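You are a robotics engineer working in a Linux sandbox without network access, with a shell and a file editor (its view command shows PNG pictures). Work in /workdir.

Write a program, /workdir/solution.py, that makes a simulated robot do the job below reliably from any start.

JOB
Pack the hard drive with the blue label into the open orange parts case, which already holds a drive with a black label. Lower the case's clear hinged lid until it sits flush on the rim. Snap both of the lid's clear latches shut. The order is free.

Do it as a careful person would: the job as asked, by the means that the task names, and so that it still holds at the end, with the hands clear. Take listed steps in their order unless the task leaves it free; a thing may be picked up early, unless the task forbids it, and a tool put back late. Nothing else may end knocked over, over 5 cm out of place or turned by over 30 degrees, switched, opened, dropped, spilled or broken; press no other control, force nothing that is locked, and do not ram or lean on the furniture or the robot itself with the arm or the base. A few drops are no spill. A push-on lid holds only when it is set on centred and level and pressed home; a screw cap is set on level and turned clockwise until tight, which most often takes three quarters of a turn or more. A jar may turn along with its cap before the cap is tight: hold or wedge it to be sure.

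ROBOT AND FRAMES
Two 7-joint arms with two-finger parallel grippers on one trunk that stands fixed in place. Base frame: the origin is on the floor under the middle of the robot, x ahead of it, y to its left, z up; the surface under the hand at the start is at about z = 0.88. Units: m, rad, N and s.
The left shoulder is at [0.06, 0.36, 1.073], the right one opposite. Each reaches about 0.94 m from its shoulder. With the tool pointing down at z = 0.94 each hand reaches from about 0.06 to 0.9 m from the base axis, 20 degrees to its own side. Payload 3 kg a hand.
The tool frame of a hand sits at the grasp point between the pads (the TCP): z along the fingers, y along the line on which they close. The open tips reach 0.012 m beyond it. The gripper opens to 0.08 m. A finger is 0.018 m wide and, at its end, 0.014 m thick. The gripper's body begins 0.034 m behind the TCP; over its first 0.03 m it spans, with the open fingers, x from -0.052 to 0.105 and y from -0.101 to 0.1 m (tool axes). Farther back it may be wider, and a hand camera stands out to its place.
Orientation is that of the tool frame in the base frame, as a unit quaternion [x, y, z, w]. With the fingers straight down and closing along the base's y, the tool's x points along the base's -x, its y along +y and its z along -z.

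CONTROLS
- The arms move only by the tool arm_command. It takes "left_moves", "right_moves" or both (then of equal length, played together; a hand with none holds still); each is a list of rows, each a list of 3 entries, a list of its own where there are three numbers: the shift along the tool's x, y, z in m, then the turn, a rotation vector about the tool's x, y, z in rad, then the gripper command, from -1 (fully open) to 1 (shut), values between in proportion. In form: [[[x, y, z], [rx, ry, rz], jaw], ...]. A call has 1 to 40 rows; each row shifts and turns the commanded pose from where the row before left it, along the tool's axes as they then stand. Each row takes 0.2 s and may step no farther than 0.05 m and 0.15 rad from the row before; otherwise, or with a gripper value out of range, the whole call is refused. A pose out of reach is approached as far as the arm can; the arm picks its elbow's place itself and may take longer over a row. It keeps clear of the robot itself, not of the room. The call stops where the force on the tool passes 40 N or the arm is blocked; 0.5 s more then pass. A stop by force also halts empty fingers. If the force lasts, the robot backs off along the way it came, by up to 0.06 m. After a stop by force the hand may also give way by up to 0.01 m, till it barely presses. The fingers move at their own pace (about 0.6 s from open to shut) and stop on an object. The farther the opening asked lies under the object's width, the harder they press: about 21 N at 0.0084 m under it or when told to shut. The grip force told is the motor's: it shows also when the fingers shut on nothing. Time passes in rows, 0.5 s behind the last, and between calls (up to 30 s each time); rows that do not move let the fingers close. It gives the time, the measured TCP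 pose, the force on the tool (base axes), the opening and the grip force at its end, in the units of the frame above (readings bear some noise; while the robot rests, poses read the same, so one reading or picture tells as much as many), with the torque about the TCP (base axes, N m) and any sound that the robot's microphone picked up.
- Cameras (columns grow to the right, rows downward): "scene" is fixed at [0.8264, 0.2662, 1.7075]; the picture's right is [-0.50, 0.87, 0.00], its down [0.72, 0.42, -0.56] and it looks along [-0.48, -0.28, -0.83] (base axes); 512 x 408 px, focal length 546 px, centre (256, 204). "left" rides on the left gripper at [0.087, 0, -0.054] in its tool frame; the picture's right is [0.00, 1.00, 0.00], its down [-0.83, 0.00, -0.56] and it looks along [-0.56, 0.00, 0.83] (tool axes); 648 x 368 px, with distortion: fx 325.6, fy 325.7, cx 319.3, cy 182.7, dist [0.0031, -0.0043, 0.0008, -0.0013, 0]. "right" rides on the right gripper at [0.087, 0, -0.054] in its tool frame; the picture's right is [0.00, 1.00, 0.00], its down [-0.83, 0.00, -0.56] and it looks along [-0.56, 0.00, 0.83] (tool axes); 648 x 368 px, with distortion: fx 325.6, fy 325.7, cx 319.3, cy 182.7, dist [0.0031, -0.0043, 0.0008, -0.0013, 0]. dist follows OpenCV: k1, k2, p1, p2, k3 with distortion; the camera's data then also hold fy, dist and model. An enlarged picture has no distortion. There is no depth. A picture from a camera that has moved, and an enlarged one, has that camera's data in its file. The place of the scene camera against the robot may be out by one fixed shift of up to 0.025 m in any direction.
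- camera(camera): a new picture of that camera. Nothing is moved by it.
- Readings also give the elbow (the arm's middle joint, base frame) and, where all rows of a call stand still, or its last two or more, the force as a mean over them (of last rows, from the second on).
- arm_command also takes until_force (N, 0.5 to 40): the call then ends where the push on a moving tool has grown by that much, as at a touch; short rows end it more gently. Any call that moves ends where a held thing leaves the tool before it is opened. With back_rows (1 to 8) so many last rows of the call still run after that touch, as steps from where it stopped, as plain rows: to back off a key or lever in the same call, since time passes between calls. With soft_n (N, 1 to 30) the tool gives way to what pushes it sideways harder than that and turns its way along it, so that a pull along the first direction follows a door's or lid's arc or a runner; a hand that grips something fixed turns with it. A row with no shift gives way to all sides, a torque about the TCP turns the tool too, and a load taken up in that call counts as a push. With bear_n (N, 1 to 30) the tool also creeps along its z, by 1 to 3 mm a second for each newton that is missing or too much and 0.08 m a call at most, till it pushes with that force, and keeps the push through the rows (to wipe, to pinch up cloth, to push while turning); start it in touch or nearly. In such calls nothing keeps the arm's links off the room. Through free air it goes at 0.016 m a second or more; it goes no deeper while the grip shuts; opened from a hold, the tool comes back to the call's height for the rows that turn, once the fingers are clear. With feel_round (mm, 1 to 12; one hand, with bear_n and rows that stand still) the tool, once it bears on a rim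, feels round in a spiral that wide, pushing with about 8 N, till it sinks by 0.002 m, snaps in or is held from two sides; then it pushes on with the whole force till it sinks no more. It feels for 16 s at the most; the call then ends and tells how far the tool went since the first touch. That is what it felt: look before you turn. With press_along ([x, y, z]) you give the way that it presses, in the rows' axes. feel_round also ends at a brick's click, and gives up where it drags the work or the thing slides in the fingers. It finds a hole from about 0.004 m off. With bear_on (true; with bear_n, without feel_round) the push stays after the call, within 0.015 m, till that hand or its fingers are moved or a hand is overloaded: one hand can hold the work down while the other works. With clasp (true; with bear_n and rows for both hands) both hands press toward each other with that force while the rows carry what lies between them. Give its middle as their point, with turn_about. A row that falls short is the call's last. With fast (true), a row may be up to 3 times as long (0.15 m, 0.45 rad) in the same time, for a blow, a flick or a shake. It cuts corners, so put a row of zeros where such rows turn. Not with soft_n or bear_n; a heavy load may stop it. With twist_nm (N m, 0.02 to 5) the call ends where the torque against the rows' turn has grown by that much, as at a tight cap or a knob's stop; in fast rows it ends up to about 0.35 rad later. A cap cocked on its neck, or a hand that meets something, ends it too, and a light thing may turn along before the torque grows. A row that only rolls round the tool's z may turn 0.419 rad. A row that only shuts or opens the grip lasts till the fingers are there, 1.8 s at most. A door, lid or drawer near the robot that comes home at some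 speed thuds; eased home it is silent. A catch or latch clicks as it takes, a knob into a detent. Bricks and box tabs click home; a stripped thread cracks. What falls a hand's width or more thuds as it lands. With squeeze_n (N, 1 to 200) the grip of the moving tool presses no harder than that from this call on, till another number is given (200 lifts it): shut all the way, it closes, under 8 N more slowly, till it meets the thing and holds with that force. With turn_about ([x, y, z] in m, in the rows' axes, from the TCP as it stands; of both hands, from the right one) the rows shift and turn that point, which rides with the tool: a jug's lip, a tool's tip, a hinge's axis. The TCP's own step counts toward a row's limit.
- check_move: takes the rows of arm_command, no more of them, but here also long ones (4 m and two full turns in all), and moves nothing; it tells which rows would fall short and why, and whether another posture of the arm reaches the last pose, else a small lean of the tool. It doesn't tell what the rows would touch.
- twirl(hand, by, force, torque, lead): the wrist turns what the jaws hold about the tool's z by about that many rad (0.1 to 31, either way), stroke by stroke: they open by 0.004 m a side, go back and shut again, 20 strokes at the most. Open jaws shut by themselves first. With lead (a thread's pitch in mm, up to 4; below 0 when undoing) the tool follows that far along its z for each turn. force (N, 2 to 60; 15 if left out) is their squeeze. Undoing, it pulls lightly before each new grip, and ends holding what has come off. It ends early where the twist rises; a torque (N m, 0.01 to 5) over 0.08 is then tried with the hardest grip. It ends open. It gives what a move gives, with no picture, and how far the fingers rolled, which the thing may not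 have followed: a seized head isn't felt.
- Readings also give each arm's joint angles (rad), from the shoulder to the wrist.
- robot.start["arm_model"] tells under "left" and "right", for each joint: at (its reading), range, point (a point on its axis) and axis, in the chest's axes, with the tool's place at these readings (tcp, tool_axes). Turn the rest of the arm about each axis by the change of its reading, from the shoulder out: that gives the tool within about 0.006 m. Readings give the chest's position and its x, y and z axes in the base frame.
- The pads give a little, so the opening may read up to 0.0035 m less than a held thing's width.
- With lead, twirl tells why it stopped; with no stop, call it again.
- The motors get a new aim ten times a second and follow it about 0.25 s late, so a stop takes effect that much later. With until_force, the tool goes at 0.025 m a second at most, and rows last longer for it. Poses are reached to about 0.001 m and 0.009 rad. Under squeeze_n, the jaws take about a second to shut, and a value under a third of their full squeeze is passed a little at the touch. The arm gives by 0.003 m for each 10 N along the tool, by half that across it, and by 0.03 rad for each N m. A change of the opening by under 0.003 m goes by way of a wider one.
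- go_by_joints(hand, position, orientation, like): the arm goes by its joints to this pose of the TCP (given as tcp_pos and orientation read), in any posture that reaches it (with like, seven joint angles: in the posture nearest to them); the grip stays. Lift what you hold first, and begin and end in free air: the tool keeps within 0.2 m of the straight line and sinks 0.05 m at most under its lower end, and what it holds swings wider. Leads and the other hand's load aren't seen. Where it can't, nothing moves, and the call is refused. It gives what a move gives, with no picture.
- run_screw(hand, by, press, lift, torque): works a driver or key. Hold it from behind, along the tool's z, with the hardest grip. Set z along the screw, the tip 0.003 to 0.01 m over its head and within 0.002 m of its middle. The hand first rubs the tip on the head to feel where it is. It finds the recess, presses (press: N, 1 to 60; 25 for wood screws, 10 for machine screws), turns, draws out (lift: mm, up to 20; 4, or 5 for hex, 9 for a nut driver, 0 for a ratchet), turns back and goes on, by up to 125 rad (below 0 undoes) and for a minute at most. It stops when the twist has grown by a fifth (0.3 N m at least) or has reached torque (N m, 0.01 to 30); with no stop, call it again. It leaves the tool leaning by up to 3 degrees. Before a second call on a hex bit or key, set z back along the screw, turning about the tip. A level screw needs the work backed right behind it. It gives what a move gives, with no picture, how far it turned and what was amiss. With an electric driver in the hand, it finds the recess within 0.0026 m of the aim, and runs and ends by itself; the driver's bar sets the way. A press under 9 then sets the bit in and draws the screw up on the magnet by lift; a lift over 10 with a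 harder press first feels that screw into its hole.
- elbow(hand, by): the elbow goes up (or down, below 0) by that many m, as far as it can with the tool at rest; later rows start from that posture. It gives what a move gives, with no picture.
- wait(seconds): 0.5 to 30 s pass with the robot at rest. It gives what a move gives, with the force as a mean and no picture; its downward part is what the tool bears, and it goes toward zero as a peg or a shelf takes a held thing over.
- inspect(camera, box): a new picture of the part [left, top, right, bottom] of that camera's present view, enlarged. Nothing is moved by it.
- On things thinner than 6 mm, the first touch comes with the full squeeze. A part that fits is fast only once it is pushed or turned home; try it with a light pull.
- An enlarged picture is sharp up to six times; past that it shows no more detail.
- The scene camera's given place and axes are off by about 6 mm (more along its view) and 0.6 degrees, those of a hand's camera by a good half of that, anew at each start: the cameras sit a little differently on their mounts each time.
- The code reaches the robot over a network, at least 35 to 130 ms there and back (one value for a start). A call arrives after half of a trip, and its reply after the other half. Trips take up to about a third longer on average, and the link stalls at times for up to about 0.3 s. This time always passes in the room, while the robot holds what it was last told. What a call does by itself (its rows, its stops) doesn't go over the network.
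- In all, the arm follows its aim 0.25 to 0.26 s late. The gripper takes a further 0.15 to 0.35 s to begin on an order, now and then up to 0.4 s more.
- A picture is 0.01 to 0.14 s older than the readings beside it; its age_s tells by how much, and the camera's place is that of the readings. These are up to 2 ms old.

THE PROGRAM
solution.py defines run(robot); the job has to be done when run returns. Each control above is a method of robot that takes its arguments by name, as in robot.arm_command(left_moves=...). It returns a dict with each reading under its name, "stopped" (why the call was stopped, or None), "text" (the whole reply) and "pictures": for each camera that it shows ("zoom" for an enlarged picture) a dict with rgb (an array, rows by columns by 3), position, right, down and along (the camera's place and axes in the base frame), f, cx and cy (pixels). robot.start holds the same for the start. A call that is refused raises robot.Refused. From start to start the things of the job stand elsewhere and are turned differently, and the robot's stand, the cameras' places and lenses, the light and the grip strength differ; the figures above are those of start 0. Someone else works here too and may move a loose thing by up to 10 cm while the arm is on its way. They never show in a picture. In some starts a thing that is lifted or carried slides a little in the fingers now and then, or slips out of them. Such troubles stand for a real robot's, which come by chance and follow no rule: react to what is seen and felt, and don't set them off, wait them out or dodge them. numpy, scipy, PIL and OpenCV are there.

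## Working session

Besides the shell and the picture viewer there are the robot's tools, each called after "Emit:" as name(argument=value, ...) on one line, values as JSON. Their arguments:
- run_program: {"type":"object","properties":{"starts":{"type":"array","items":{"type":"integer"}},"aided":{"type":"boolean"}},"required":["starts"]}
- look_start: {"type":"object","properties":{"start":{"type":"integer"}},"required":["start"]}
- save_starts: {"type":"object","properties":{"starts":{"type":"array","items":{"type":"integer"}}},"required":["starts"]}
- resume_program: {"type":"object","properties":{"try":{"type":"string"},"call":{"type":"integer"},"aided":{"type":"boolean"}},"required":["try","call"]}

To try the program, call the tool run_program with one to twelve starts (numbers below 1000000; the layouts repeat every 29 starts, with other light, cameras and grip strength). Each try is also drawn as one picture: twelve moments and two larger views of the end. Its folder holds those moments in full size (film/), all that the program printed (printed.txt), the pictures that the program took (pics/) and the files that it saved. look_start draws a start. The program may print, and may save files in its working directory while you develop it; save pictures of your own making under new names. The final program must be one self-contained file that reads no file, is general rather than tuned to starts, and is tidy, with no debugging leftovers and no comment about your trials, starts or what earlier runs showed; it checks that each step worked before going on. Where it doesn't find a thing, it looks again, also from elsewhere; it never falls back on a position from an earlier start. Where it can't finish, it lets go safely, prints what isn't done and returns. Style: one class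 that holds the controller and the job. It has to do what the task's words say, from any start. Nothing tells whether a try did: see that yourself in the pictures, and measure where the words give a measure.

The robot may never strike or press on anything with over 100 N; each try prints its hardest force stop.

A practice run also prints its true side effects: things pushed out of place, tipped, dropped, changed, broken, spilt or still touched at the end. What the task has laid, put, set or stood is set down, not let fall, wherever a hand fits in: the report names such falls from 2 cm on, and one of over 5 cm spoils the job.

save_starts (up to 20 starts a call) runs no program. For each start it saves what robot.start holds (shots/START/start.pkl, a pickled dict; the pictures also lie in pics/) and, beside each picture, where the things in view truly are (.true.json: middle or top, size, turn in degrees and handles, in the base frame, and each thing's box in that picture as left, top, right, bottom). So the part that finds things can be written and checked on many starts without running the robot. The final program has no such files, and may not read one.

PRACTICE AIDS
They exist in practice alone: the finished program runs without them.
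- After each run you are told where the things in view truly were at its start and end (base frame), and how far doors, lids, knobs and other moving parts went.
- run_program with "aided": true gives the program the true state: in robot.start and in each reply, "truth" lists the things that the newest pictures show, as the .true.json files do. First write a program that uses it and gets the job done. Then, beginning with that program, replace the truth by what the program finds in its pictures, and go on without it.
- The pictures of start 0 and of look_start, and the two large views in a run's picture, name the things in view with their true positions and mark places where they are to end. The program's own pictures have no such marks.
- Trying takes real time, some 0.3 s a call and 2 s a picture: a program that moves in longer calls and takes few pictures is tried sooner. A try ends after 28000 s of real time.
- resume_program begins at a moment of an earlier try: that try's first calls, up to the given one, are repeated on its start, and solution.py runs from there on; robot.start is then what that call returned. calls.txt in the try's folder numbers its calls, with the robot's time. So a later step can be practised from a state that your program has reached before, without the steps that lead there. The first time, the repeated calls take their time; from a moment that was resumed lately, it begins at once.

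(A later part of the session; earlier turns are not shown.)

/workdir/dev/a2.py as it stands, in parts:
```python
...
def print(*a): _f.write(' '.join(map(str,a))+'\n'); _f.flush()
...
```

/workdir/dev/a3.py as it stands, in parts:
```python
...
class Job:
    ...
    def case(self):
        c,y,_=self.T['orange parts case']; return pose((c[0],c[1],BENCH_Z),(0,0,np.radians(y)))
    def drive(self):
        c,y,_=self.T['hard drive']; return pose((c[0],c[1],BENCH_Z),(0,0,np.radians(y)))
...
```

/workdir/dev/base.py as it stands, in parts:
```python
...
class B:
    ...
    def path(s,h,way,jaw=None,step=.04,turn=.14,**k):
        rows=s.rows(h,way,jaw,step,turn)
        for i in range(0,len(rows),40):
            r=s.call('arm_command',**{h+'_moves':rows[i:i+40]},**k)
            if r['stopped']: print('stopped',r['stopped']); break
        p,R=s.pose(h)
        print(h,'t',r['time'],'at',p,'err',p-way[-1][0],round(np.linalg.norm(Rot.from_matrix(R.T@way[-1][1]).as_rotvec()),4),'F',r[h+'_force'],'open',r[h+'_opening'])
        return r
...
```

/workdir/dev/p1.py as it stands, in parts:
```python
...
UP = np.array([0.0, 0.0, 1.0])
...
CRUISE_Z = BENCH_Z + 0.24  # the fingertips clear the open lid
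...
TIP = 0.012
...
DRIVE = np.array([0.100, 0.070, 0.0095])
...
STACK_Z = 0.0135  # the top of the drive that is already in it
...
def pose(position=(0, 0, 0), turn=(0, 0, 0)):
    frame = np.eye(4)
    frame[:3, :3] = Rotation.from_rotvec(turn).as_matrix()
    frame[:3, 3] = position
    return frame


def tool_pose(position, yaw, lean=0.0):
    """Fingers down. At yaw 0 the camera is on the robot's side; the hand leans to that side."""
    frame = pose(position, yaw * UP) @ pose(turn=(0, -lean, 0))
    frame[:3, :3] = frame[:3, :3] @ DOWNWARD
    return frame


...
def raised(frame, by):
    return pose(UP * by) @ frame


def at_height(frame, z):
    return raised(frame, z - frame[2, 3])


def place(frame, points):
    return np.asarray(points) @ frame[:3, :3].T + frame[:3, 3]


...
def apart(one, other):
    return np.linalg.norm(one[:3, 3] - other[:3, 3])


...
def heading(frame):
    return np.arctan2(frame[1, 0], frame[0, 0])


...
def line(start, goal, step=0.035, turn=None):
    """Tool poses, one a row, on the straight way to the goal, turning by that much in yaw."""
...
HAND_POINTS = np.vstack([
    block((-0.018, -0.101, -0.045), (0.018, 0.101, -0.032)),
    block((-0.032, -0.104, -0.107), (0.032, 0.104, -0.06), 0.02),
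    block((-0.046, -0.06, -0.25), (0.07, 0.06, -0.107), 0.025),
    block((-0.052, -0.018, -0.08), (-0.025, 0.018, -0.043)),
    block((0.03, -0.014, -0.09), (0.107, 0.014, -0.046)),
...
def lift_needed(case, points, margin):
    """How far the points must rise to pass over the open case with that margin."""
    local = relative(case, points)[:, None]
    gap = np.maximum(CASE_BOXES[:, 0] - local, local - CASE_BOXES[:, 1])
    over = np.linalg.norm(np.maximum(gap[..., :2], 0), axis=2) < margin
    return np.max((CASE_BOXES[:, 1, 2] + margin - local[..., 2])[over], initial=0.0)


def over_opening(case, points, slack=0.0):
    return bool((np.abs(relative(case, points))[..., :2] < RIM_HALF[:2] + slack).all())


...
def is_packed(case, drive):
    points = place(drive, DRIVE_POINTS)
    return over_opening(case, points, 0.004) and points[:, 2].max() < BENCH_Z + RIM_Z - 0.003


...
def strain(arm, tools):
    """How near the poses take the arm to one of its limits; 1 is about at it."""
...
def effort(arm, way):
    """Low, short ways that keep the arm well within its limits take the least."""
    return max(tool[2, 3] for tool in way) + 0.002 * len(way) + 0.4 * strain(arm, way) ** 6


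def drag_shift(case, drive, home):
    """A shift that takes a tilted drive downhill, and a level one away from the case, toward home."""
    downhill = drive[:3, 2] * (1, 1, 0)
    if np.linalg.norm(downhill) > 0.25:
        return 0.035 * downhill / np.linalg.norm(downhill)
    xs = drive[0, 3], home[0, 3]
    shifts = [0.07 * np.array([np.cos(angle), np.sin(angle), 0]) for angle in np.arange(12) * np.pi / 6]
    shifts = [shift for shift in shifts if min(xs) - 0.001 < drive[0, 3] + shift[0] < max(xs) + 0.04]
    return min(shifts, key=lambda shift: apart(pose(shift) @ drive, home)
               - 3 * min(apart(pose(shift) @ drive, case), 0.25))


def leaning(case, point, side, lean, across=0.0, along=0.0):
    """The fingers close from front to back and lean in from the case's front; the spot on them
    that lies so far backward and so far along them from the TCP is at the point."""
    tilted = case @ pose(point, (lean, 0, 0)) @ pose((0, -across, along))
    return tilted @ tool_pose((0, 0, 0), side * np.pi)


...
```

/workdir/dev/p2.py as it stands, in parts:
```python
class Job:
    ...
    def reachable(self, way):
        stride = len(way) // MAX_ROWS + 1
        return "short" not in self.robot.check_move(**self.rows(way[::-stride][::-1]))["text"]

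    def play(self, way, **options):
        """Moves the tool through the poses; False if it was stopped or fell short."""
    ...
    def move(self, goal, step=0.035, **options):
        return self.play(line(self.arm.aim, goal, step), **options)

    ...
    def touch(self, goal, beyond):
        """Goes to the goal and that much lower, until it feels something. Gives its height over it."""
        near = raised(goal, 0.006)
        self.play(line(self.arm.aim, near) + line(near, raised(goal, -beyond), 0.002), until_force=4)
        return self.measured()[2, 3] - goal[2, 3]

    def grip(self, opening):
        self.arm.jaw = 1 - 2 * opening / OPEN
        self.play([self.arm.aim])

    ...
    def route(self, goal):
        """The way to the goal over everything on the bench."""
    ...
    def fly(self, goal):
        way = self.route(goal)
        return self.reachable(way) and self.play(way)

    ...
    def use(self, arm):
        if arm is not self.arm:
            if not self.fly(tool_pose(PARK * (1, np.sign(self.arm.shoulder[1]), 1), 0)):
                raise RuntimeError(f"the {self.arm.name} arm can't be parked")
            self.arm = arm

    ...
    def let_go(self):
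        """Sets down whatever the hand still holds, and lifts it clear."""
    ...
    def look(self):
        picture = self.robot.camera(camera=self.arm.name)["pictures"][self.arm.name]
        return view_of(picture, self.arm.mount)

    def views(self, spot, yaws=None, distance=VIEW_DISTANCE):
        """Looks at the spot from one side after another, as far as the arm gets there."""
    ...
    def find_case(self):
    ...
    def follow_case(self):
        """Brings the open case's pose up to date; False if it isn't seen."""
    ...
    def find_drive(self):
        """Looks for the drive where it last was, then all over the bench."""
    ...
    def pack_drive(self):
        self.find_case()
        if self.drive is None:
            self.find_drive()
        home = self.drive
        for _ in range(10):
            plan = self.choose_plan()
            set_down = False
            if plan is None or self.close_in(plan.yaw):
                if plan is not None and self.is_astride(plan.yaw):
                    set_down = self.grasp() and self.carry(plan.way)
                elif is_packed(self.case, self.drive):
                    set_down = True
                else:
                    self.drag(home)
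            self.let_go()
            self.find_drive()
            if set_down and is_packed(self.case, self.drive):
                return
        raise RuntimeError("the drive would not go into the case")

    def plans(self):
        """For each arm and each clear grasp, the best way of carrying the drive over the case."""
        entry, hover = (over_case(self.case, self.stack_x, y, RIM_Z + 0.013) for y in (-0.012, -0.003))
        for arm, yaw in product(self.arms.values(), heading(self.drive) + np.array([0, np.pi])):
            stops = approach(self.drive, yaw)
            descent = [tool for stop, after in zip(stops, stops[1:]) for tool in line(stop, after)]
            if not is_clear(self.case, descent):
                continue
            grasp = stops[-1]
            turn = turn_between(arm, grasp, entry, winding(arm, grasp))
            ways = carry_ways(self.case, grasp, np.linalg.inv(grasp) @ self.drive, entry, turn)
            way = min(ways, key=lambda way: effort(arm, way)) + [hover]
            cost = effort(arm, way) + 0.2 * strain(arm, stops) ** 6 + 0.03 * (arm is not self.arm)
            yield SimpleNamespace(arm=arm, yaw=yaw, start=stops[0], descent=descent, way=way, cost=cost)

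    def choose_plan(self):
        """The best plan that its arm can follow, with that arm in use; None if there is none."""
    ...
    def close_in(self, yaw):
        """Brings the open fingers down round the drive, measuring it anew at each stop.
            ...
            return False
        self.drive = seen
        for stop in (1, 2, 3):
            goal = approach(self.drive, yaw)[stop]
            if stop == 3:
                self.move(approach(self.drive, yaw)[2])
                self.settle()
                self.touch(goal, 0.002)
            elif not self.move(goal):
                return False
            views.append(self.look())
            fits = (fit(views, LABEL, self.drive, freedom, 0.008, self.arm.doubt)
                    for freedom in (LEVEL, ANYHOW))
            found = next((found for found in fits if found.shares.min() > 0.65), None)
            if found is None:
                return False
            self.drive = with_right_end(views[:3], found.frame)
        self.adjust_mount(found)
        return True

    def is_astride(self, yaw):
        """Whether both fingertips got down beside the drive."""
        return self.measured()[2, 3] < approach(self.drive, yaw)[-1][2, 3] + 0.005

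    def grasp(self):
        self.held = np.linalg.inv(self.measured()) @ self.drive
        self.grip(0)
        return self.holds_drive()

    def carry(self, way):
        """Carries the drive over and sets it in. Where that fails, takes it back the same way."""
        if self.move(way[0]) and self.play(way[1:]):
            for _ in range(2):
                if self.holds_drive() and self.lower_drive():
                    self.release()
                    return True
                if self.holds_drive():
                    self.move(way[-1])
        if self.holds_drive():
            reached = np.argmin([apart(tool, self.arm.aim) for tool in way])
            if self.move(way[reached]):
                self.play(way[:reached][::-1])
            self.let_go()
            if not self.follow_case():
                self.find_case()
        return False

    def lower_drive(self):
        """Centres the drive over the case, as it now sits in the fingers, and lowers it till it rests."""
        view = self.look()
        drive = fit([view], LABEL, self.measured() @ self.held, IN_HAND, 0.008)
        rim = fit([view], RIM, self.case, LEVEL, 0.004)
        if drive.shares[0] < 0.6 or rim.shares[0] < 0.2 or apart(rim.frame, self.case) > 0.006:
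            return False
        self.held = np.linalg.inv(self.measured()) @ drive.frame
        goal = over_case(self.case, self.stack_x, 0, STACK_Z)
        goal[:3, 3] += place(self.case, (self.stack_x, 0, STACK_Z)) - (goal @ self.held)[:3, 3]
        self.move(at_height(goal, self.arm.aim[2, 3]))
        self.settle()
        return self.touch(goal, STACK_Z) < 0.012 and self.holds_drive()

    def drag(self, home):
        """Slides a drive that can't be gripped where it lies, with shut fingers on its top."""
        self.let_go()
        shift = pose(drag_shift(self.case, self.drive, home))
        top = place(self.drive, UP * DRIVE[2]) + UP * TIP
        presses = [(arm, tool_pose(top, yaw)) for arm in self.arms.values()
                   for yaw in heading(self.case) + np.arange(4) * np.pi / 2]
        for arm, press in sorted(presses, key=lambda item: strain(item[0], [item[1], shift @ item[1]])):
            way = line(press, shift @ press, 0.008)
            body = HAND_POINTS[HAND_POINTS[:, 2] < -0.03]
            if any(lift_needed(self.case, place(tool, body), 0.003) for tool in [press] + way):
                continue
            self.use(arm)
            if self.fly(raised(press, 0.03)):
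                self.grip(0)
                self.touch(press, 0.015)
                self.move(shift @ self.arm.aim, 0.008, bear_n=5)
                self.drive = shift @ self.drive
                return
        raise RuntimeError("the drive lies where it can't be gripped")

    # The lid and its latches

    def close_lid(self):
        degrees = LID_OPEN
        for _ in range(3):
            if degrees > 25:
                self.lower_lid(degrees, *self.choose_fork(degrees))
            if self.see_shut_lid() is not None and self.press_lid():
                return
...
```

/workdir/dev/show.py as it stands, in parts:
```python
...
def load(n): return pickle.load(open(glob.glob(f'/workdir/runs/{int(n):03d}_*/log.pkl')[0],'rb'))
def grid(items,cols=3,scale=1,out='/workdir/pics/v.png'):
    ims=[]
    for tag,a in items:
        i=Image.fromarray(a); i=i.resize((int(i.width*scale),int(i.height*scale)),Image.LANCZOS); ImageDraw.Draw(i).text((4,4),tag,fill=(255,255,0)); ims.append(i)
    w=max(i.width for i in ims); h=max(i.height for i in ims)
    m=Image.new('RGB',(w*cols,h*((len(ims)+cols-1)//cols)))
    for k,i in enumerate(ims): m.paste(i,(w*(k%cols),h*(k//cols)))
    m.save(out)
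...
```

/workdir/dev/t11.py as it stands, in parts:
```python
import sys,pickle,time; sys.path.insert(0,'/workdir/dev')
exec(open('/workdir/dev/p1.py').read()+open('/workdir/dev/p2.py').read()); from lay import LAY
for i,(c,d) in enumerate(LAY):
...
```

```bash
cd /workdir && cat dev/dbg.py dev/hook.py dev/sc.py dev/odd.sh dev/show.py; head -c 600 dev/lay.py; ls runs | tail -20
```

```text
# ---- development only
import pickle, time as _time, traceback
np.set_printoptions(precision=3, suppress=True, linewidth=170)
_f = open('log.txt', 'w'); _log = []; _T = {}; _stack = []
def say(*a): _f.write('  ' * len(_stack) + ' '.join(map(str, a)) + '\n'); _f.flush()
def _short(r):
    if isinstance(r, np.ndarray) and r.shape == (4, 4): return '[%.3f %.3f %.4f %.0f t%.0f]' % (*r[:2, 3], r[2, 3] - BENCH_Z, np.degrees(heading(r)), np.degrees(np.arccos(min(1, abs(r[2, 2])))))
    if isinstance(r, SimpleNamespace):
        if hasattr(r, 'way'): return 'plan %s yaw %.2f cost %.2f strain %.2f top %.3f n %d' % (r.arm.name, r.yaw, r.cost, strain(r.arm, r.way), max(t[2, 3] for t in r.way) - BENCH_Z, len(r.way))
        return getattr(r, 'name', 'view')
    if isinstance(r, list): return 'list%d' % len(r)
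    if isinstance(r, (float, np.floating)): return '%.4f' % r
    return str(r)
def _wrap(name):
    f = getattr(Job, name)
    def g(self, *a, **k):
        say('>', name, *map(_short, a), 't=%.1f' % self.state['time'], self.arm.name[0]); _stack.append(name)
        try: r = f(self, *a, **k)
        finally: _stack.pop()
        say('<', name, _short(r), 'q', np.round(self.reading('joint angles'), 1), *(['case', _short(self.case)] if 'case' in name or 'see' in name else ['drive', _short(self.drive)] if 'drive' in name or name == 'close_in' else [])); return r
    setattr(Job, name, g)
for _n in 'find_case measure_case follow_case find_drive choose_plan close_in grasp carry lower_drive drag choose_fork lower_lid see_shut_lid press_lid snap touch'.split(): _wrap(_n)
_fit = fit
def fit(views, thing, *a, **k):
    r = _fit(views, thing, *a, **k)
    import sys
    if sys._getframe(1).f_code.co_name not in ('drive_in',) and not (thing is LID_PANELS and 'see_shut_lid' not in _stack and 'measure_case' not in _stack): say('fit', thing.fill, np.round(r.shares, 2), _short(r.frame))
    return r
_lso = latch_sticks_out
def latch_sticks_out(*a):
    r = _lso(*a); say('sticks', r); return r
class _Robot:
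    def __init__(s, r): s.r = r; s.start = r.start; s.Refused = r.Refused
    def __getattr__(s, n):
        def call(**k):
            r = getattr(s.r, n)(**k)
            if n == 'camera':
                _log.append(dict(tag='/'.join(_stack), cam=k['camera'], pic=r['pictures'][k['camera']], truth=r.get('truth'), tool=s.job.measured()))
            elif n == 'check_move':
                t = r['text']
                if 'short' in t: say('no:', t[t.index('('):][:90])
            else:
                x = [l[:170] for l in r['text'].split('\n') if not l.startswith(('time', 'left_', 'right_', 'chest', 'left joints', 'right joints', 'heard', 'stops so'))]
                if n != 'arm_command' or (x and 'until_force' not in k) or r.get('heard') or (r['stopped'] and 'until_force' not in k): say('X', n, r['time'], (r['stopped'] or '')[:90], x[:1] if not r['stopped'] else '', r.get('heard') or '')
            return r
        return call
def _hook(job): pass
def run(robot):
    r = _Robot(robot); job = r.job = Job(r); t = _time.process_time(); _hook(job)
    try: job.run()
    except Exception: say(traceback.format_exc()); raise
    finally: say('END', job.state['time'], 'cpu %.1f' % (_time.process_time() - t), 'pics', len(_log)); pickle.dump(_log, open('log.pkl', 'wb'))

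def _hook(job):
    used = set()
    def layout(): return int(np.argmin([np.hypot(c[0] - job.case[0, 3], c[1] - job.case[1, 3]) + abs(wrap(c[2] - heading(job.case))) for c, d in LAY]))
    carry, lower_lid, snap = job.carry, job.lower_lid, job.snap
    def my_carry(way):
        sc = SCENARIO.get(layout())
        if not isinstance(sc, float) or 'drop' in used: return carry(way)
        used.add('drop')
        fine = [t for a, b in zip(way, way[1:]) for t in line(a, b, .005)]
        d = np.array([(abs(relative(job.case, (t @ job.held)[:3, 3]))[:2] - (.105, .062)).max() for t in fine])
        k = int(np.argmax(d < sc)) if (d < sc).any() else len(fine) - 1
        job.move(way[0]); job.play(fine[:k][::-3][::-1] + [fine[k]])
        say('DROP at', relative(job.case, (job.measured() @ job.held)[:3, 3])); job.grip(.08); return False
    def my_lid(degrees, x, side):
        if SCENARIO.get(layout()) != 'lid' or 'lid' in used: return lower_lid(degrees, x, side)
        used.add('lid'); play = job.play; n = [0]
        def failing(way, **o):
            if len(way) == 17 and not n[0] and 'until_force' not in o: n[0] = 1; play(way[:11]); say('SPOIL lid'); return False
            return play(way, **o)
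        job.play = failing; lower_lid(degrees, x, side); job.play = play
    def my_snap(x):
        if SCENARIO.get(layout()) != 'lid' or 'snap' in used: return snap(x)
        used.add('snap'); say('SPOIL snap'); return False
    job.carry, job.lower_lid, job.snap = my_carry, my_lid, my_snap
SCENARIO={6:0.0,7:0.05,12:-0.045,1:0.0,4:0.02,5:-0.02,11:-0.1,10:"lid"}
#!/bin/bash
# unusual events of a run
for d in $(ls -d /workdir/runs/$1_*); do echo "== $(basename $d) $(grep -c 'no:' $d/log.txt) $(grep END $d/log.txt)"; grep -E "X |< [a-z_]+ False|> drag|Trace|Error|sticks True|see_shut_lid None" $d/log.txt | grep -v ' click' | sed 's/^ *//' | cut -c1-${2:-150}; done
import pickle,sys,glob
from PIL import Image,ImageDraw
def load(n): return pickle.load(open(glob.glob(f'/workdir/runs/{int(n):03d}_*/log.pkl')[0],'rb'))
def grid(items,cols=3,scale=1,out='/workdir/pics/v.png'):
    ims=[]
    for tag,a in items:
        i=Image.fromarray(a); i=i.resize((int(i.width*scale),int(i.height*scale)),Image.LANCZOS); ImageDraw.Draw(i).text((4,4),tag,fill=(255,255,0)); ims.append(i)
    w=max(i.width for i in ims); h=max(i.height for i in ims)
    m=Image.new('RGB',(w*cols,h*((len(ims)+cols-1)//cols)))
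    for k,i in enumerate(ims): m.paste(i,(w*(k%cols),h*(k//cols)))
    m.save(out)
if __name__=='__main__':
    L=load(sys.argv[1]); tags=sys.argv[4:]
    grid([(f"{k} {e['tag']}",e['pic']['rgb']) for k,e in enumerate(L) if e['tag'] in tags or str(k) in tags],int(sys.argv[2]),float(sys.argv[3]))
LAY= [([0.586, 0.138, -1.472], [0.442, -0.004, 0.07]), ([0.499, 0.172, -0.96], [0.486, -0.337, -3.124]), ([0.51, 0.192, 0.82], [0.479, -0.239, 0.75]), ([0.457, 0.303, 1.406], [0.399, -0.083, -1.693]), ([0.51, 0.068, 1.298], [0.565, -0.225, 1.676]), ([0.495, 0.162, 1.158], [0.455, -0.247, 1.065]), ([0.477, 0.039, -3.026], [0.43, -0.231, 2.915]), ([0.396, 0.169, 2.263], [0.366, -0.214, 3.089]), ([0.527, 0.142, 2.379], [0.679, -0.058, -0.489]), ([0.465, -0.102, -2.952], [0.503, -0.386, 3.089]), ([0.471, 0.067, -1.372], [0.55, -0.361, -3.002]), ([0.541, 0.109, 0.033], [0.556, -0.213, 0.052]), ([0.021_start32
021_start36
021_start37
021_start38
021_start41
021_start42
021_start45
021_start47
021_start48
021_start52
021_start54
021_start57
022_start30
022_start33
022_start34
022_start35
022_start36
022_start39
022_start40
022_start41
```

```bash
cd /workdir && cat runs/022_start34/log.txt | cut -c1-200
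```

```text
> find_case t=0.0 l
  > measure_case [0.497 0.162 0.0000 65 t0] t=5.0 r
    fit orange [1. 1. 1. 1.] [0.494 0.161 0.0002 66 t0]
    fit orange [1. 1. 1. 1.] [0.494 0.161 0.0004 66 t0]
    fit orange [1.   0.59 1.   1.  ] [0.494 0.161 0.0004 -114 t0]
    fit shade [0.46 0.26 0.63 0.59] [0.485 0.166 0.1113 66 t85]
    fit shade [0.12 0.12 0.16 0.16] [0.502 0.158 0.1109 -114 t90]
  < measure_case True q [ 0.4  0.5  0.7  1.3 -0.4  1.3 -2.6] case [0.494 0.161 0.0004 66 t0]
< find_case None q [ 0.4  0.5  0.7  1.3 -0.4  1.3 -2.6] case [0.494 0.161 0.0004 66 t0]
> choose_plan t=20.4 r
< choose_plan plan right yaw 1.06 cost 1.00 strain 0.41 top 0.073 n 21 q [ 0.4  0.5  0.7  1.3 -0.4  1.3 -2.6]
> close_in 1.0630 t=20.4 r
  fit blue [1. 1.] [0.455 -0.247 -0.0003 61 t0]
  fit blue [1. 1. 1.] [0.455 -0.247 -0.0004 61 t0]
  > touch [0.455 -0.247 0.0136 -119 t12] 0.0020 t=30.5 r
  < touch 0.0005 q [ 0.1 -0.1  0.2  2.8  0.5  0.4 -1.2]
  fit blue [1.   1.   1.   0.96] [0.455 -0.247 -0.0005 61 t0]
< close_in True q [ 0.1 -0.1  0.2  2.8  0.5  0.4 -1.2] drive [0.455 -0.247 -0.0005 61 t0]
> grasp t=33.1 r
< grasp True q [ 0.1 -0.1  0.2  2.8  0.5  0.4 -1.2]
DROP at [-0.081 -0.032  0.057]
> find_drive t=47.7 r
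< find_drive None q [ 0.4  0.2  0.4  1.7 -0.3  1.3 -1.8] drive [0.479 0.079 0.0140 140 t0]
> choose_plan t=49.8 r
< choose_plan None q [ 0.4  0.2  0.4  1.7 -0.3  1.3 -1.8]
> drag [0.456 -0.251 0.0000 61 t0] t=49.8 r
  > touch [0.479 0.079 0.0355 -24 t0] 0.0150 t=56.4 r
  < touch 0.0036 q [ 0.4  0.4  0.4  2.  -0.2  0.8 -1.8]
< drag None q [ 0.3  0.3  0.4  2.2 -0.2  0.7 -1.9]
> find_drive t=65.2 r
< find_drive None q [ 0.3  0.   0.4  1.8 -0.   1.5  0. ] drive [0.477 0.061 0.0002 156 t0]
> choose_plan t=69.7 r
< choose_plan None q [ 0.3  0.   0.4  1.8 -0.   1.5  0. ]
> drag [0.456 -0.251 0.0000 61 t0] t=69.7 r
  > touch [0.477 0.061 0.0217 -24 t0] 0.0150 t=79.5 r
  < touch 0.0135 q [ 0.4  0.4  0.4  2.1 -0.2  0.8 -1.8]
< drag None q [ 0.3  0.2  0.4  2.2 -0.2  0.7 -1.9]
> find_drive t=87.3 r
< find_drive None q [ 0.2 -0.   0.5  1.8  0.   1.5 -0. ] drive [0.477 -0.007 0.0003 156 t0]
> choose_plan t=91.7 r
< choose_plan None q [ 0.2 -0.   0.5  1.8  0.   1.5 -0. ]
> drag [0.456 -0.251 0.0000 61 t0] t=91.7 r
  X arm_command 103.1 stopped in row 20 (left hand): the force on the tool passed its limit at 40 N (the reading  
  X arm_command 108.1 stopped in row 21 (left hand): the force on the tool passed its limit at 47 N (the reading  
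  > touch [0.477 -0.007 0.0218 -114 t0] 0.0150 t=119.3 r
  < touch -0.0095 q [ 0.4  0.3  0.3  2.2 -0.2  0.6 -0.3]
  X arm_command 123.8 stopped in row 5 (right hand): the force on the tool passed its limit at 40 N (the reading  
< drag None q [ 0.3  0.2  0.3  2.3 -0.1  0.6 -0.4]
> find_drive t=128.4 r
END 180.8 cpu 2.9 pics 25
```

View /workdir/runs/022_start34/film.png

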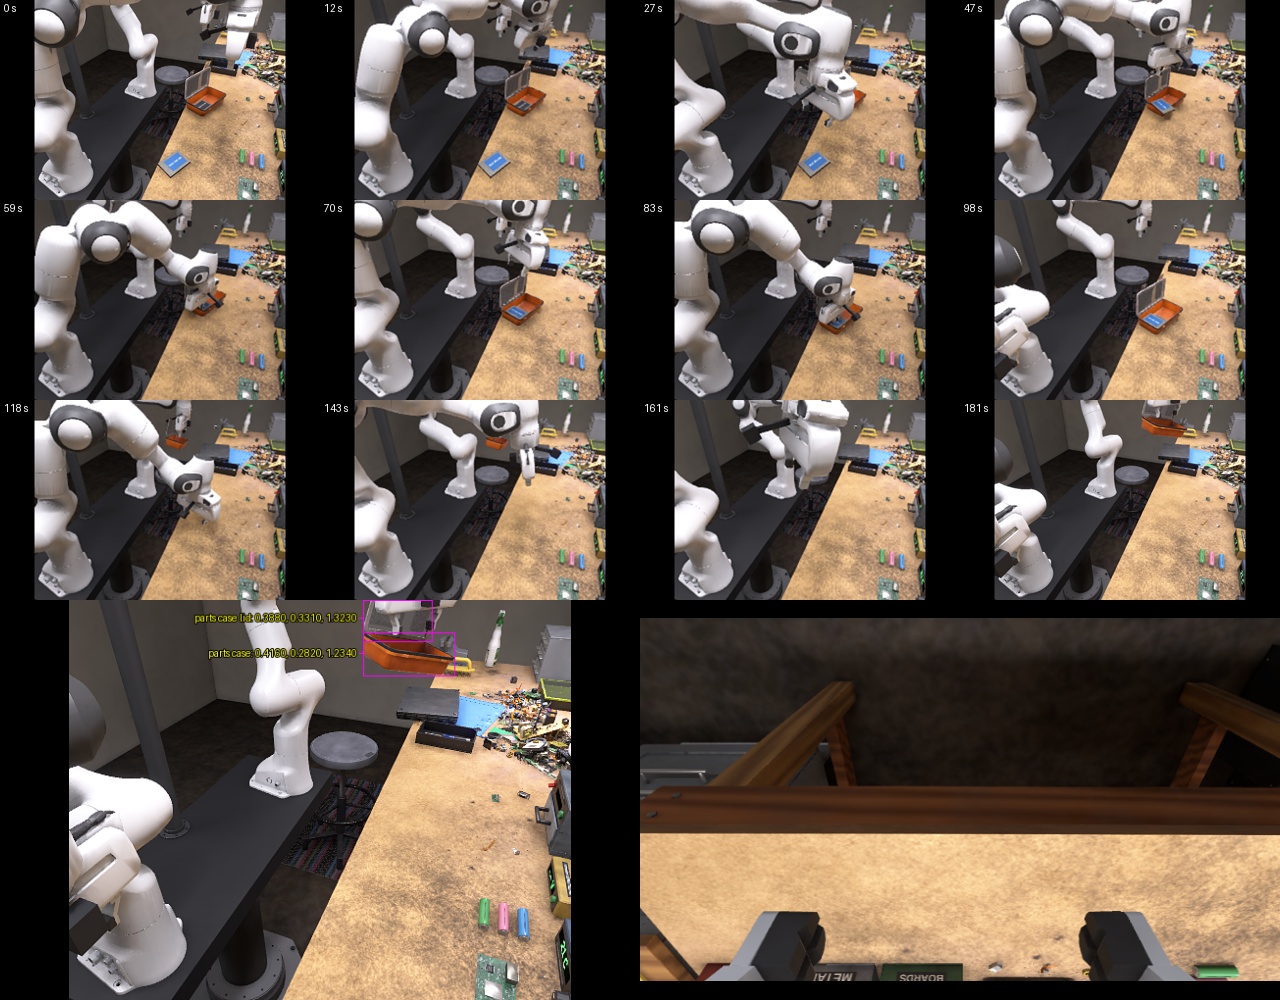

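```bash
cd /workdir && cat > dev/sh2.py <<'E'
import sys,pickle,glob
sys.path.insert(0,'/workdir/dev')
from show import grid
L=pickle.load(open(f'/workdir/runs/{sys.argv[1]}/log.pkl','rb'))
a,b=int(sys.argv[2]),int(sys.argv[3])
print([(k,e['tag']) for k,e in enumerate(L)])
grid([(f"{k} {e['tag']}",e['pic']['rgb']) for k,e in enumerate(L) if a<=k<=b],int(sys.argv[4]) if len(sys.argv)>4 else 2,float(sys.argv[5]) if len(sys.argv)>5 else 1)
E
python dev/sh2.py 022_start34 9 14 2 1
```

```text
[(0, 'find_case'), (1, 'find_case/measure_case'), (2, 'find_case/measure_case'), (3, 'find_case/measure_case'), (4, 'find_case/measure_case'), (5, 'close_in'), (6, 'close_in'), (7, 'close_in'), (8, 'close_in'), (9, 'find_drive'), (10, 'find_drive'), (11, 'find_drive'), (12, 'find_drive'), (13, 'find_drive'), (14, 'find_drive'), (15, 'find_drive'), (16, 'find_drive'), (17, 'find_drive'), (18, 'find_drive'), (19, 'find_drive'), (20, 'find_drive'), (21, 'find_drive'), (22, 'find_drive'), (23, 'find_drive'), (24, 'find_drive')]
```

View /workdir/pics/v.png

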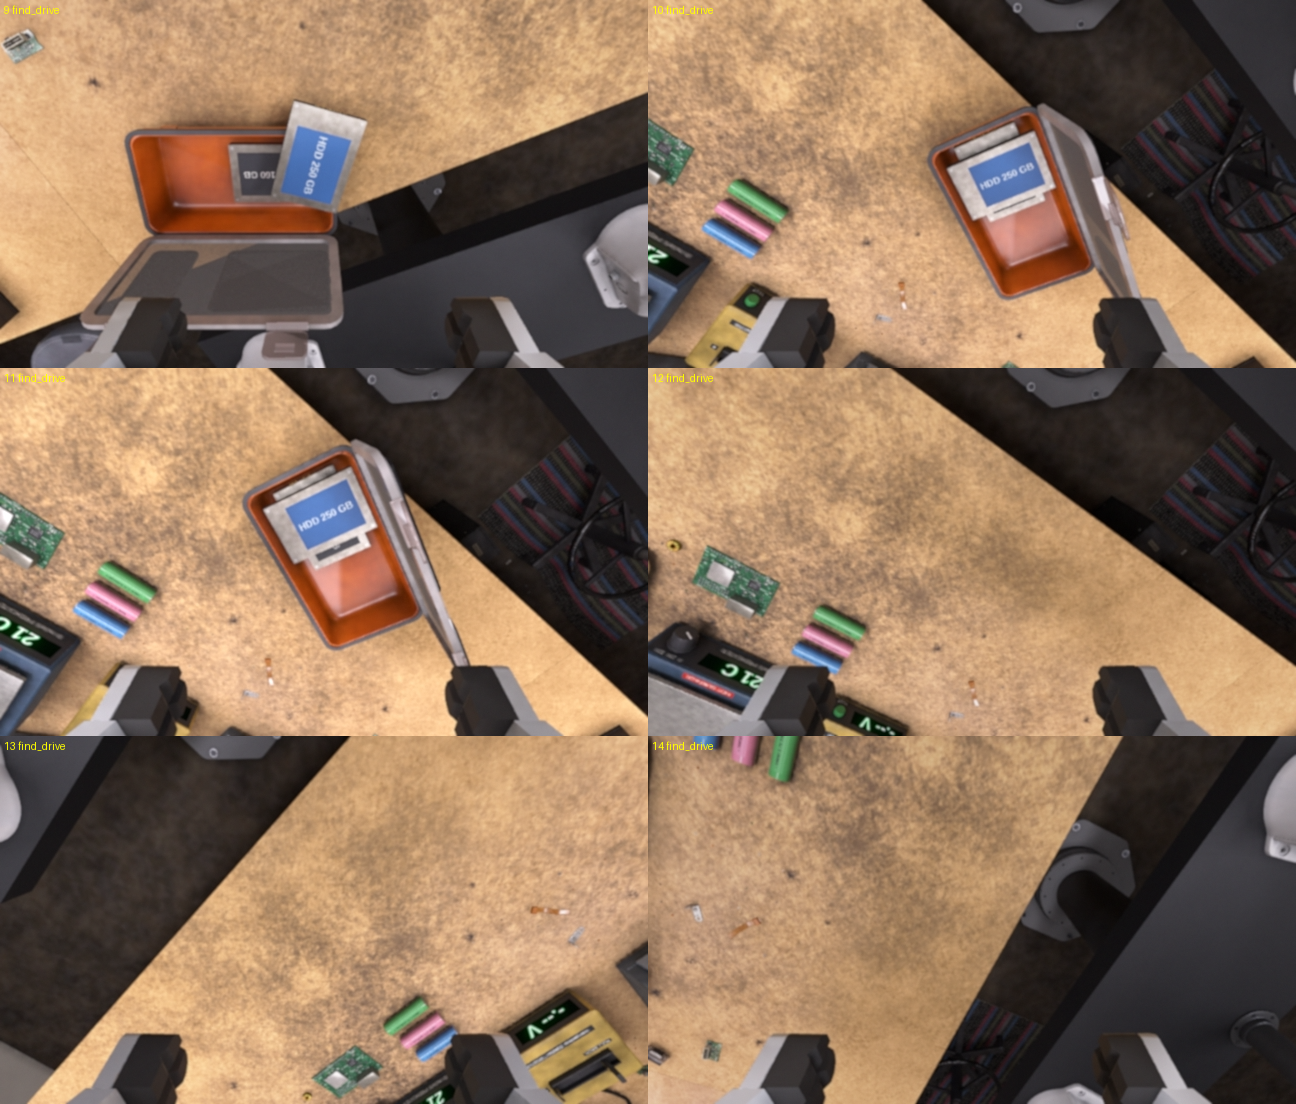

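```bash
cd /workdir && head -60 runs/022_start40/log.txt | tail -42 | cut -c1-180; echo ......; tail -n +17 runs/022_start41/log.txt | head -30 | cut -c1-180; echo ....; tail -n +17 runs/022_start36/log.txt | cut -c1-180; echo ....; tail -n +17 runs/022_start35/log.txt | cut -c1-180
```

```text
> grasp t=28.8 r
< grasp True q [-0.1  0.3  0.3  2.2 -0.1  0.9 -2.9]
DROP at [-0.018 -0.003  0.057]
> find_drive t=43.6 r
< find_drive None q [ 0.6  0.4  0.3  1.3 -0.2  1.6 -0.7] drive [0.522 0.107 0.0134 -88 t0]
> choose_plan t=45.2 r
< choose_plan plan right yaw 1.60 cost 1.17 strain 0.23 top 0.220 n 25 q [ 0.6  0.4  0.3  1.3 -0.2  1.6 -0.7]
> close_in 1.6015 t=45.2 r
  fit blue [1. 1.] [0.522 0.107 0.0134 -88 t0]
  fit blue [1.   1.   0.72] [0.522 0.107 0.0135 -88 t0]
  > touch [0.522 0.107 0.0275 -88 t12] 0.0020 t=51.7 r
  < touch -0.0005 q [ 0.5  0.5  0.3  1.9  0.   0.6 -0.9]
  fit blue [1.   1.   0.72 0.  ] [0.522 0.107 0.0135 -88 t0]
  fit blue [1.   1.   0.72 0.  ] [0.522 0.107 0.0135 -88 t1]
< close_in False q [ 0.5  0.5  0.3  1.9  0.   0.6 -0.9] drive [0.522 0.107 0.0135 -88 t0]
> find_drive t=58.2 r
< find_drive None q [ 0.6  0.4  0.3  1.3 -0.2  1.6 -0.7] drive [0.522 0.107 0.0134 -88 t0]
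> choose_plan t=59.8 r
< choose_plan plan right yaw 1.60 cost 1.17 strain 0.23 top 0.220 n 25 q [ 0.6  0.4  0.3  1.3 -0.2  1.6 -0.7]
> close_in 1.6010 t=59.8 r
  fit blue [1. 1.] [0.522 0.107 0.0132 -88 t0]
  fit blue [1.   1.   0.74] [0.522 0.107 0.0132 -88 t0]
  > touch [0.522 0.107 0.0272 -88 t12] 0.0020 t=65.7 r
  < touch -0.0001 q [ 0.4  0.5  0.4  1.9 -0.   0.6 -0.9]
  fit blue [1.   1.   0.74 0.  ] [0.522 0.107 0.0132 -88 t0]
  fit blue [1.   1.   0.74 0.  ] [0.522 0.107 0.0131 -88 t0]
< close_in False q [ 0.4  0.5  0.4  1.9 -0.   0.6 -0.9] drive [0.522 0.107 0.0132 -88 t0]
> find_drive t=72.2 r
< find_drive None q [ 0.5  0.4  0.4  1.3 -0.2  1.6 -0.7] drive [0.522 0.107 0.0134 -88 t0]
> choose_plan t=73.8 r
< choose_plan plan right yaw 1.60 cost 1.17 strain 0.23 top 0.220 n 25 q [ 0.5  0.4  0.4  1.3 -0.2  1.6 -0.7]
> close_in 1.6036 t=73.8 r
  fit blue [1. 1.] [0.522 0.108 0.0130 -88 t0]
  fit blue [1.   1.   0.74] [0.522 0.108 0.0129 -88 t0]
  > touch [0.522 0.108 0.0269 -88 t12] 0.0020 t=80.3 r
  < touch 0.0005 q [ 0.4  0.5  0.4  1.9 -0.   0.6 -0.8]
  fit blue [1.   1.   0.74 0.  ] [0.522 0.108 0.0129 -88 t0]
  fit blue [1.   1.   0.74 0.  ] [0.522 0.108 0.0129 -88 t0]
< close_in False q [ 0.4  0.5  0.4  1.9 -0.   0.6 -0.8] drive [0.522 0.108 0.0129 -88 t0]
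> find_drive t=86.8 r
< find_drive None q [ 0.5  0.4  0.4  1.3 -0.3  1.6 -0.7] drive [0.522 0.107 0.0134 -88 t0]
> choose_plan t=88.4 r
......
  fit blue [1. 1. 1. 1.] [0.458 -0.174 0.0005 50 t0]
< close_in True q [ 0.6  0.6  0.4  1.8  0.   0.8 -1.4] drive [0.458 -0.174 0.0005 50 t0]
> grasp t=34.5 l
< grasp True q [ 0.6  0.6  0.4  1.8  0.   0.8 -1.4]
DROP at [-0.058 -0.008  0.204]
X arm_command 45.0  [] thud
> find_drive t=49.4 l
< find_drive None q [ 0.1 -0.2  0.3  2.  -0.1  1.2 -2. ] drive [0.508 0.122 0.0134 35 t0]
> choose_plan t=50.8 l
< choose_plan None q [ 0.1 -0.2  0.3  2.  -0.1  1.2 -2. ]
> find_drive t=53.5 l
< find_drive None q [ 0.1 -0.2  0.3  2.1 -0.1  1.2 -2. ] drive [0.508 0.121 0.0134 35 t0]
> choose_fork 92 t=54.9 l
  > follow_case t=54.9 l
    fit orange [0.88] [0.475 0.170 0.0006 125 t0]
  < follow_case True q [ 0.1 -0.4  0.3  2.2 -0.1  1.2 -2.1] case [0.475 0.170 0.0006 125 t0]
< choose_fork (-0.061, 1) q [ 0.1 -0.4  0.3  2.2 -0.1  1.2 -2.1]
> lower_lid 92 -0.0610 1 t=56.5 l
< lower_lid None q [-0.1  0.   0.4  1.9 -0.   1.2 -0.6]
> see_shut_lid t=87.7 l
  fit shade [0.99] [0.474 0.169 0.0007 124 t0]
< see_shut_lid view q [-0.  -0.3  0.4  2.1  0.   1.4 -0.6] case [0.474 0.169 0.0007 124 t0]
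> press_lid t=89.3 l
  > touch [0.514 0.196 0.0677 124 t0] 0.0040 t=93.0 l
  < touch -0.0007 q [-0.  -0.   0.4  2.4 -0.   0.7 -0.6]
< press_lid True q [-0.  -0.1  0.4  2.4  0.   0.8 -0.7]
> snap -0.0610 t=97.1 l
  X arm_command 103.2  [] click
< snap True q [-0.1  0.3  0.3  1.9  0.2  1.2 -0.8]
> snap 0.0610 t=104.3 l
....
  fit blue [1. 1. 1. 1.] [0.366 -0.213 -0.0007 177 t0]
< close_in True q [ 0.3 -0.2  0.1  2.8  0.2  0.7 -2.8] drive [0.366 -0.213 -0.0007 177 t0]
> grasp t=32.3 r
< grasp True q [ 0.3 -0.2  0.1  2.8  0.2  0.7 -2.8]
DROP at [-0.153  0.059  0.201]
X arm_command 41.7  [] thud
> find_drive t=46.4 r
< find_drive None q [ 0.4 -0.   0.4  1.8  0.   1.5 -0. ] drive [0.450 0.015 -0.0001 -149 t0]
> choose_plan t=52.1 r
< choose_plan None q [ 0.4 -0.   0.4  1.8  0.   1.5 -0. ]
> drag [0.364 -0.217 -0.0000 177 t0] t=52.1 r
END 57.4 cpu 2.1 pics 10
....
> close_in 2.9224 t=44.0 l
  fit blue [1. 1.] [0.429 -0.231 0.0002 167 t0]
  fit blue [1. 1. 1.] [0.429 -0.231 0.0003 167 t0]
  > touch [0.429 -0.231 0.0143 -13 t12] 0.0020 t=50.1 l
  < touch -0.0004 q [ 0.6  0.8  0.4  1.4 -0.2  1.1 -2.3]
  fit blue [1. 1. 1. 1.] [0.429 -0.231 0.0003 167 t0]
< close_in True q [ 0.6  0.8  0.4  1.4 -0.2  1.1 -2.3] drive [0.429 -0.231 0.0003 167 t0]
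> grasp t=53.0 l
< grasp True q [ 0.6  0.8  0.4  1.4 -0.2  1.1 -2.3]
DROP at [0.005 0.059 0.206]
X arm_command 62.8  [] thud
> find_drive t=67.3 l
END 116.2 cpu 2.4 pics 25
```

```bash
cd /workdir && python - <<'E'
import sys,pickle
sys.path.insert(0,'dev')
from show import grid
it=[]
for r,ks in (('022_start40',(9,10,11,12,13)),('022_start41',(9,10)),('022_start36',(9,)),('022_start35',(9,10,11,12))):
    L=pickle.load(open(f'runs/{r}/log.pkl','rb'))
    it+=[(f"{r} {k} {L[k]['tag']}",L[k]['pic']['rgb']) for k in ks if k<len(L)]
grid(it,3,0.7)
E
```

```text
(no output)
```

View /workdir/pics/v.png

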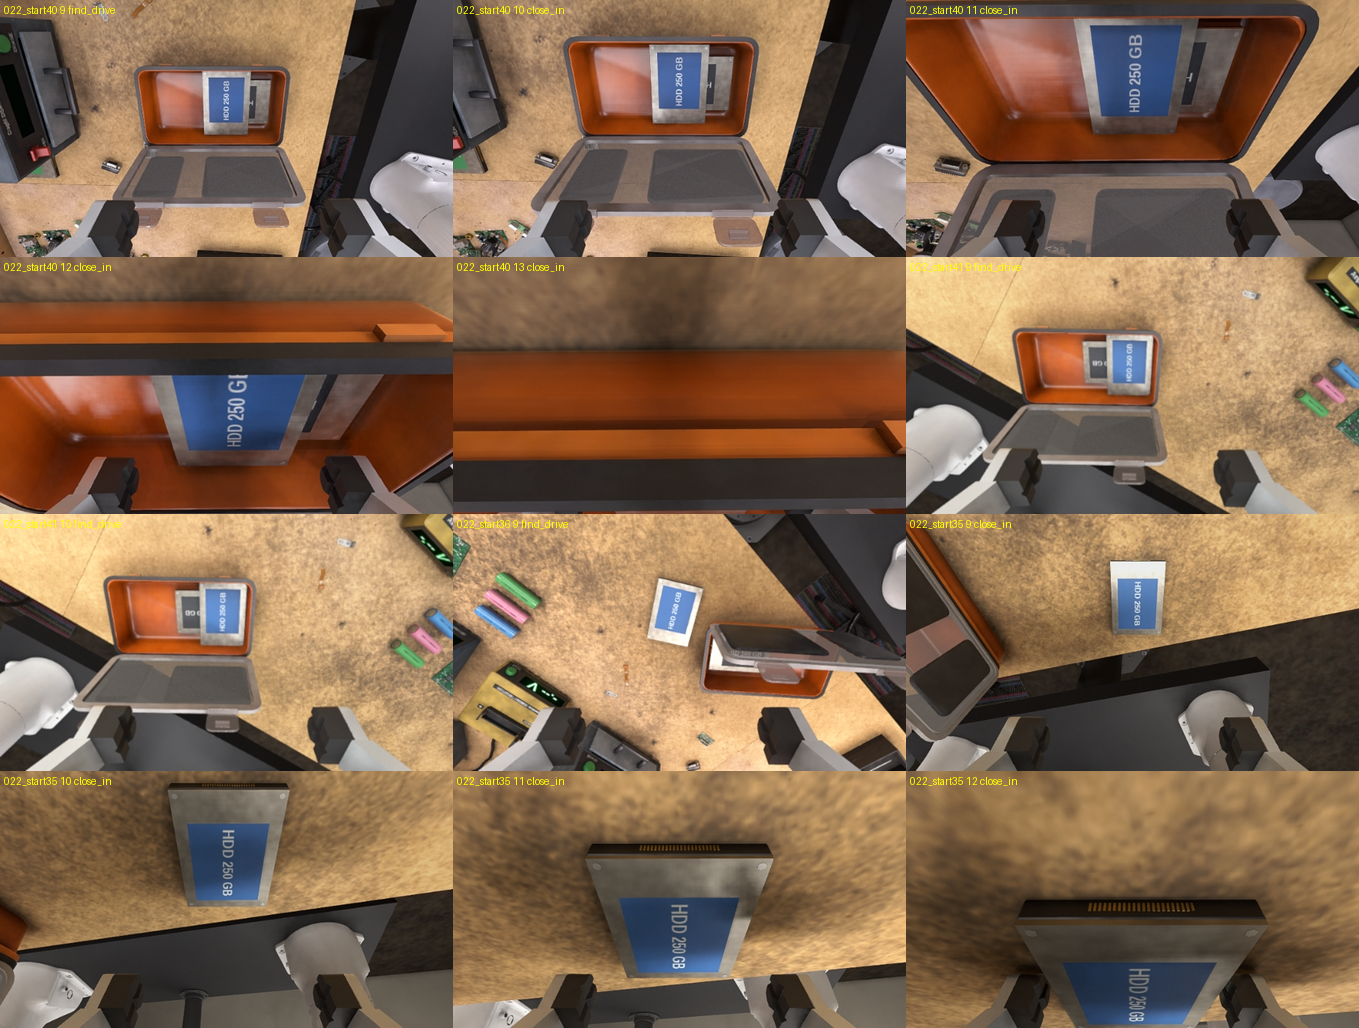

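```bash
cd /workdir && python dev/sh2.py 022_start35 13 15 3 0.7 >/dev/null && python - <<'E'
import re
p=open('dev/p1.py').read()
old=p[p.index('def drag_shift('):p.index('def leaning(')]
new='''def drag_shift(case, drive, seat, home):
    """A shift that takes a drive over the opening to its seat, any other away from the case."""
    if over_opening(case, drive[:3, 3]):
        return (seat - drive[:3, 3]) * (1, 1, 0)
    xs = drive[0, 3], home[0, 3]
    shifts = [pose(turn=angle * UP)[:3, 0] * 0.07 for angle in np.arange(12) * np.pi / 6]
    shifts = [shift for shift in shifts if min(xs) - 0.001 < xs[0] + shift[0] < max(xs) + 0.04]
    return min(shifts, key=lambda shift: apart(pose(shift) @ drive, home)
               - 3 * min(apart(pose(shift) @ drive, case), 0.25))


def presses(case, drive, shift):
    """Poses of shut fingers on the drive's top that can slide it with the hand clear of the case."""
    top = place(drive, UP * DRIVE[2]) + 0.02 * shift / np.linalg.norm(shift)
    body = HAND_POINTS[HAND_POINTS[:, 2] < -0.03]
    for lean, yaw in product((0.0, 0.3), heading(case) + np.arange(8) * np.pi / 4):
        press = tool_pose(top, yaw, lean) @ pose(-TIP * UP)
        way = [press] + line(press, pose(shift) @ press, 0.01)
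        if not any(lift_needed(case, place(tool, body), 0.003) for tool in way):
            yield press


'''
p=p.replace(old,new); open('dev/p1.py','w').write(p)

p=open('dev/p2.py').read()
old=p[p.index('        home = self.drive\n'):p.index('    def plans(self):')]
new='''        home = self.drive
        for _ in range(10):
            at_rest = self.move_drive(home)
            self.let_go()
            if not (at_rest or self.follow_case()):
                self.find_case()
            self.find_drive()
            if at_rest and is_packed(self.case, self.drive):
                return
        if not is_packed(self.case, self.drive):
            raise RuntimeError("the drive would not go into the case")

    def move_drive(self, home):
        """Sets the drive in, or slides it to where it can be gripped. True if it is to stay put."""
        plan = self.choose_plan()
        if plan is not None:
            if not self.close_in(plan.yaw):
                return False
            if self.is_astride(plan.yaw):
                return self.grasp() and self.carry(plan.way)
        packed = is_packed(self.case, self.drive)
        shift = drag_shift(self.case, self.drive, self.seat(), home)
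        if (not packed or np.linalg.norm(shift) > 0.015) and self.drag(shift):
            return False
        if not packed:
            raise RuntimeError("the drive lies where it can't be gripped")
        return True

    def seat(self):
        return place(self.case, (self.stack_x, 0, STACK_Z))

'''
p=p.replace(old,new)
p=p.replace('''            way = min(ways, key=lambda way: effort(arm, way)) + [hover]
''','''            if over_opening(self.case, self.drive[:3, 3]):
                ways = [line(grasp, at_height(grasp, hover[2, 3]), 0.015)]
            way = min(ways, key=lambda way: effort(arm, way))
            way += line(way[-1], hover)
''')
p=p.replace('''            elif not self.move(goal):
                return False
            views.append(self.look())
''','''            elif not self.move(goal):
                return False
            if stop > 1 and over_opening(self.case, self.drive[:3, 3]):
                continue  # the case's wall hides the label
            views.append(self.look())
''')
p=p.replace('''                self.play(way[:reached][::-1])
            self.let_go()
            if not self.follow_case():
                self.find_case()
        return False
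''','''                self.play(way[:reached][::-1])
        return False
''')
p=p.replace("place(self.case, (self.stack_x, 0, STACK_Z)) - (goal @ self.held)[:3, 3]","self.seat() - (goal @ self.held)[:3, 3]")
old=p[p.index('    def drag(self, home):'):p.index('    # The lid and its latches')]
new='''    def drag(self, shift):
        """Slides the drive with shut fingers on its top; False if neither hand gets there."""
        self.let_go()
        choices = product(self.arms.values(), presses(self.case, self.drive, shift))
        for arm, press in sorted(choices, key=lambda choice: strain(choice[0], choice[1:])):
            self.use(arm)
            above, end = at_height(press, CRUISE_Z), pose(shift) @ press
            if self.reachable(self.route(above) + line(above, press) + line(press, end)):
                self.grip(0)
                if self.fly(above) and self.move(raised(press, 0.05), until_force=8):
                    self.touch(press, 0.02)
                    self.move(pose(shift) @ self.arm.aim, 0.008, bear_n=5)
                    self.drive = pose(shift) @ self.drive
                return True
        return False

'''
p=p.replace(old,new); open('dev/p2.py','w').write(p)
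E
cat dev/t11.py | head -40
```

```text
import sys,pickle,time; sys.path.insert(0,'/workdir/dev')
exec(open('/workdir/dev/p1.py').read()+open('/workdir/dev/p2.py').read()); from lay import LAY
for i,(c,d) in enumerate(LAY):
    R=SimpleNamespace(start=pickle.load(open(f'/workdir/shots/{i}/start.pkl','rb'))); j=Job(R)
    j.case=pose((*c[:2],.88),c[2]*UP); j.drive=pose((*d[:2],.88),d[2]*UP); j.stack_x=-.02
    j.arm=min(j.arms.values(),key=lambda a:max(apart(pose(a.shoulder),t) for t in(j.case,j.drive)))
    t=time.time(); P=sorted(j.plans(),key=lambda p:p.cost)
    print(i,j.arm.name[0],' | '.join('%s c%.2f s%.2f/%.2f top%.2f n%d'%(p.arm.name[0],p.cost-.88,strain(p.arm,p.way),strain(p.arm,p.descent),max(t[2,3] for t in p.way)-.894,len(p.way)) for p in P[:2]),'%.1fs'%(time.time()-t))
```

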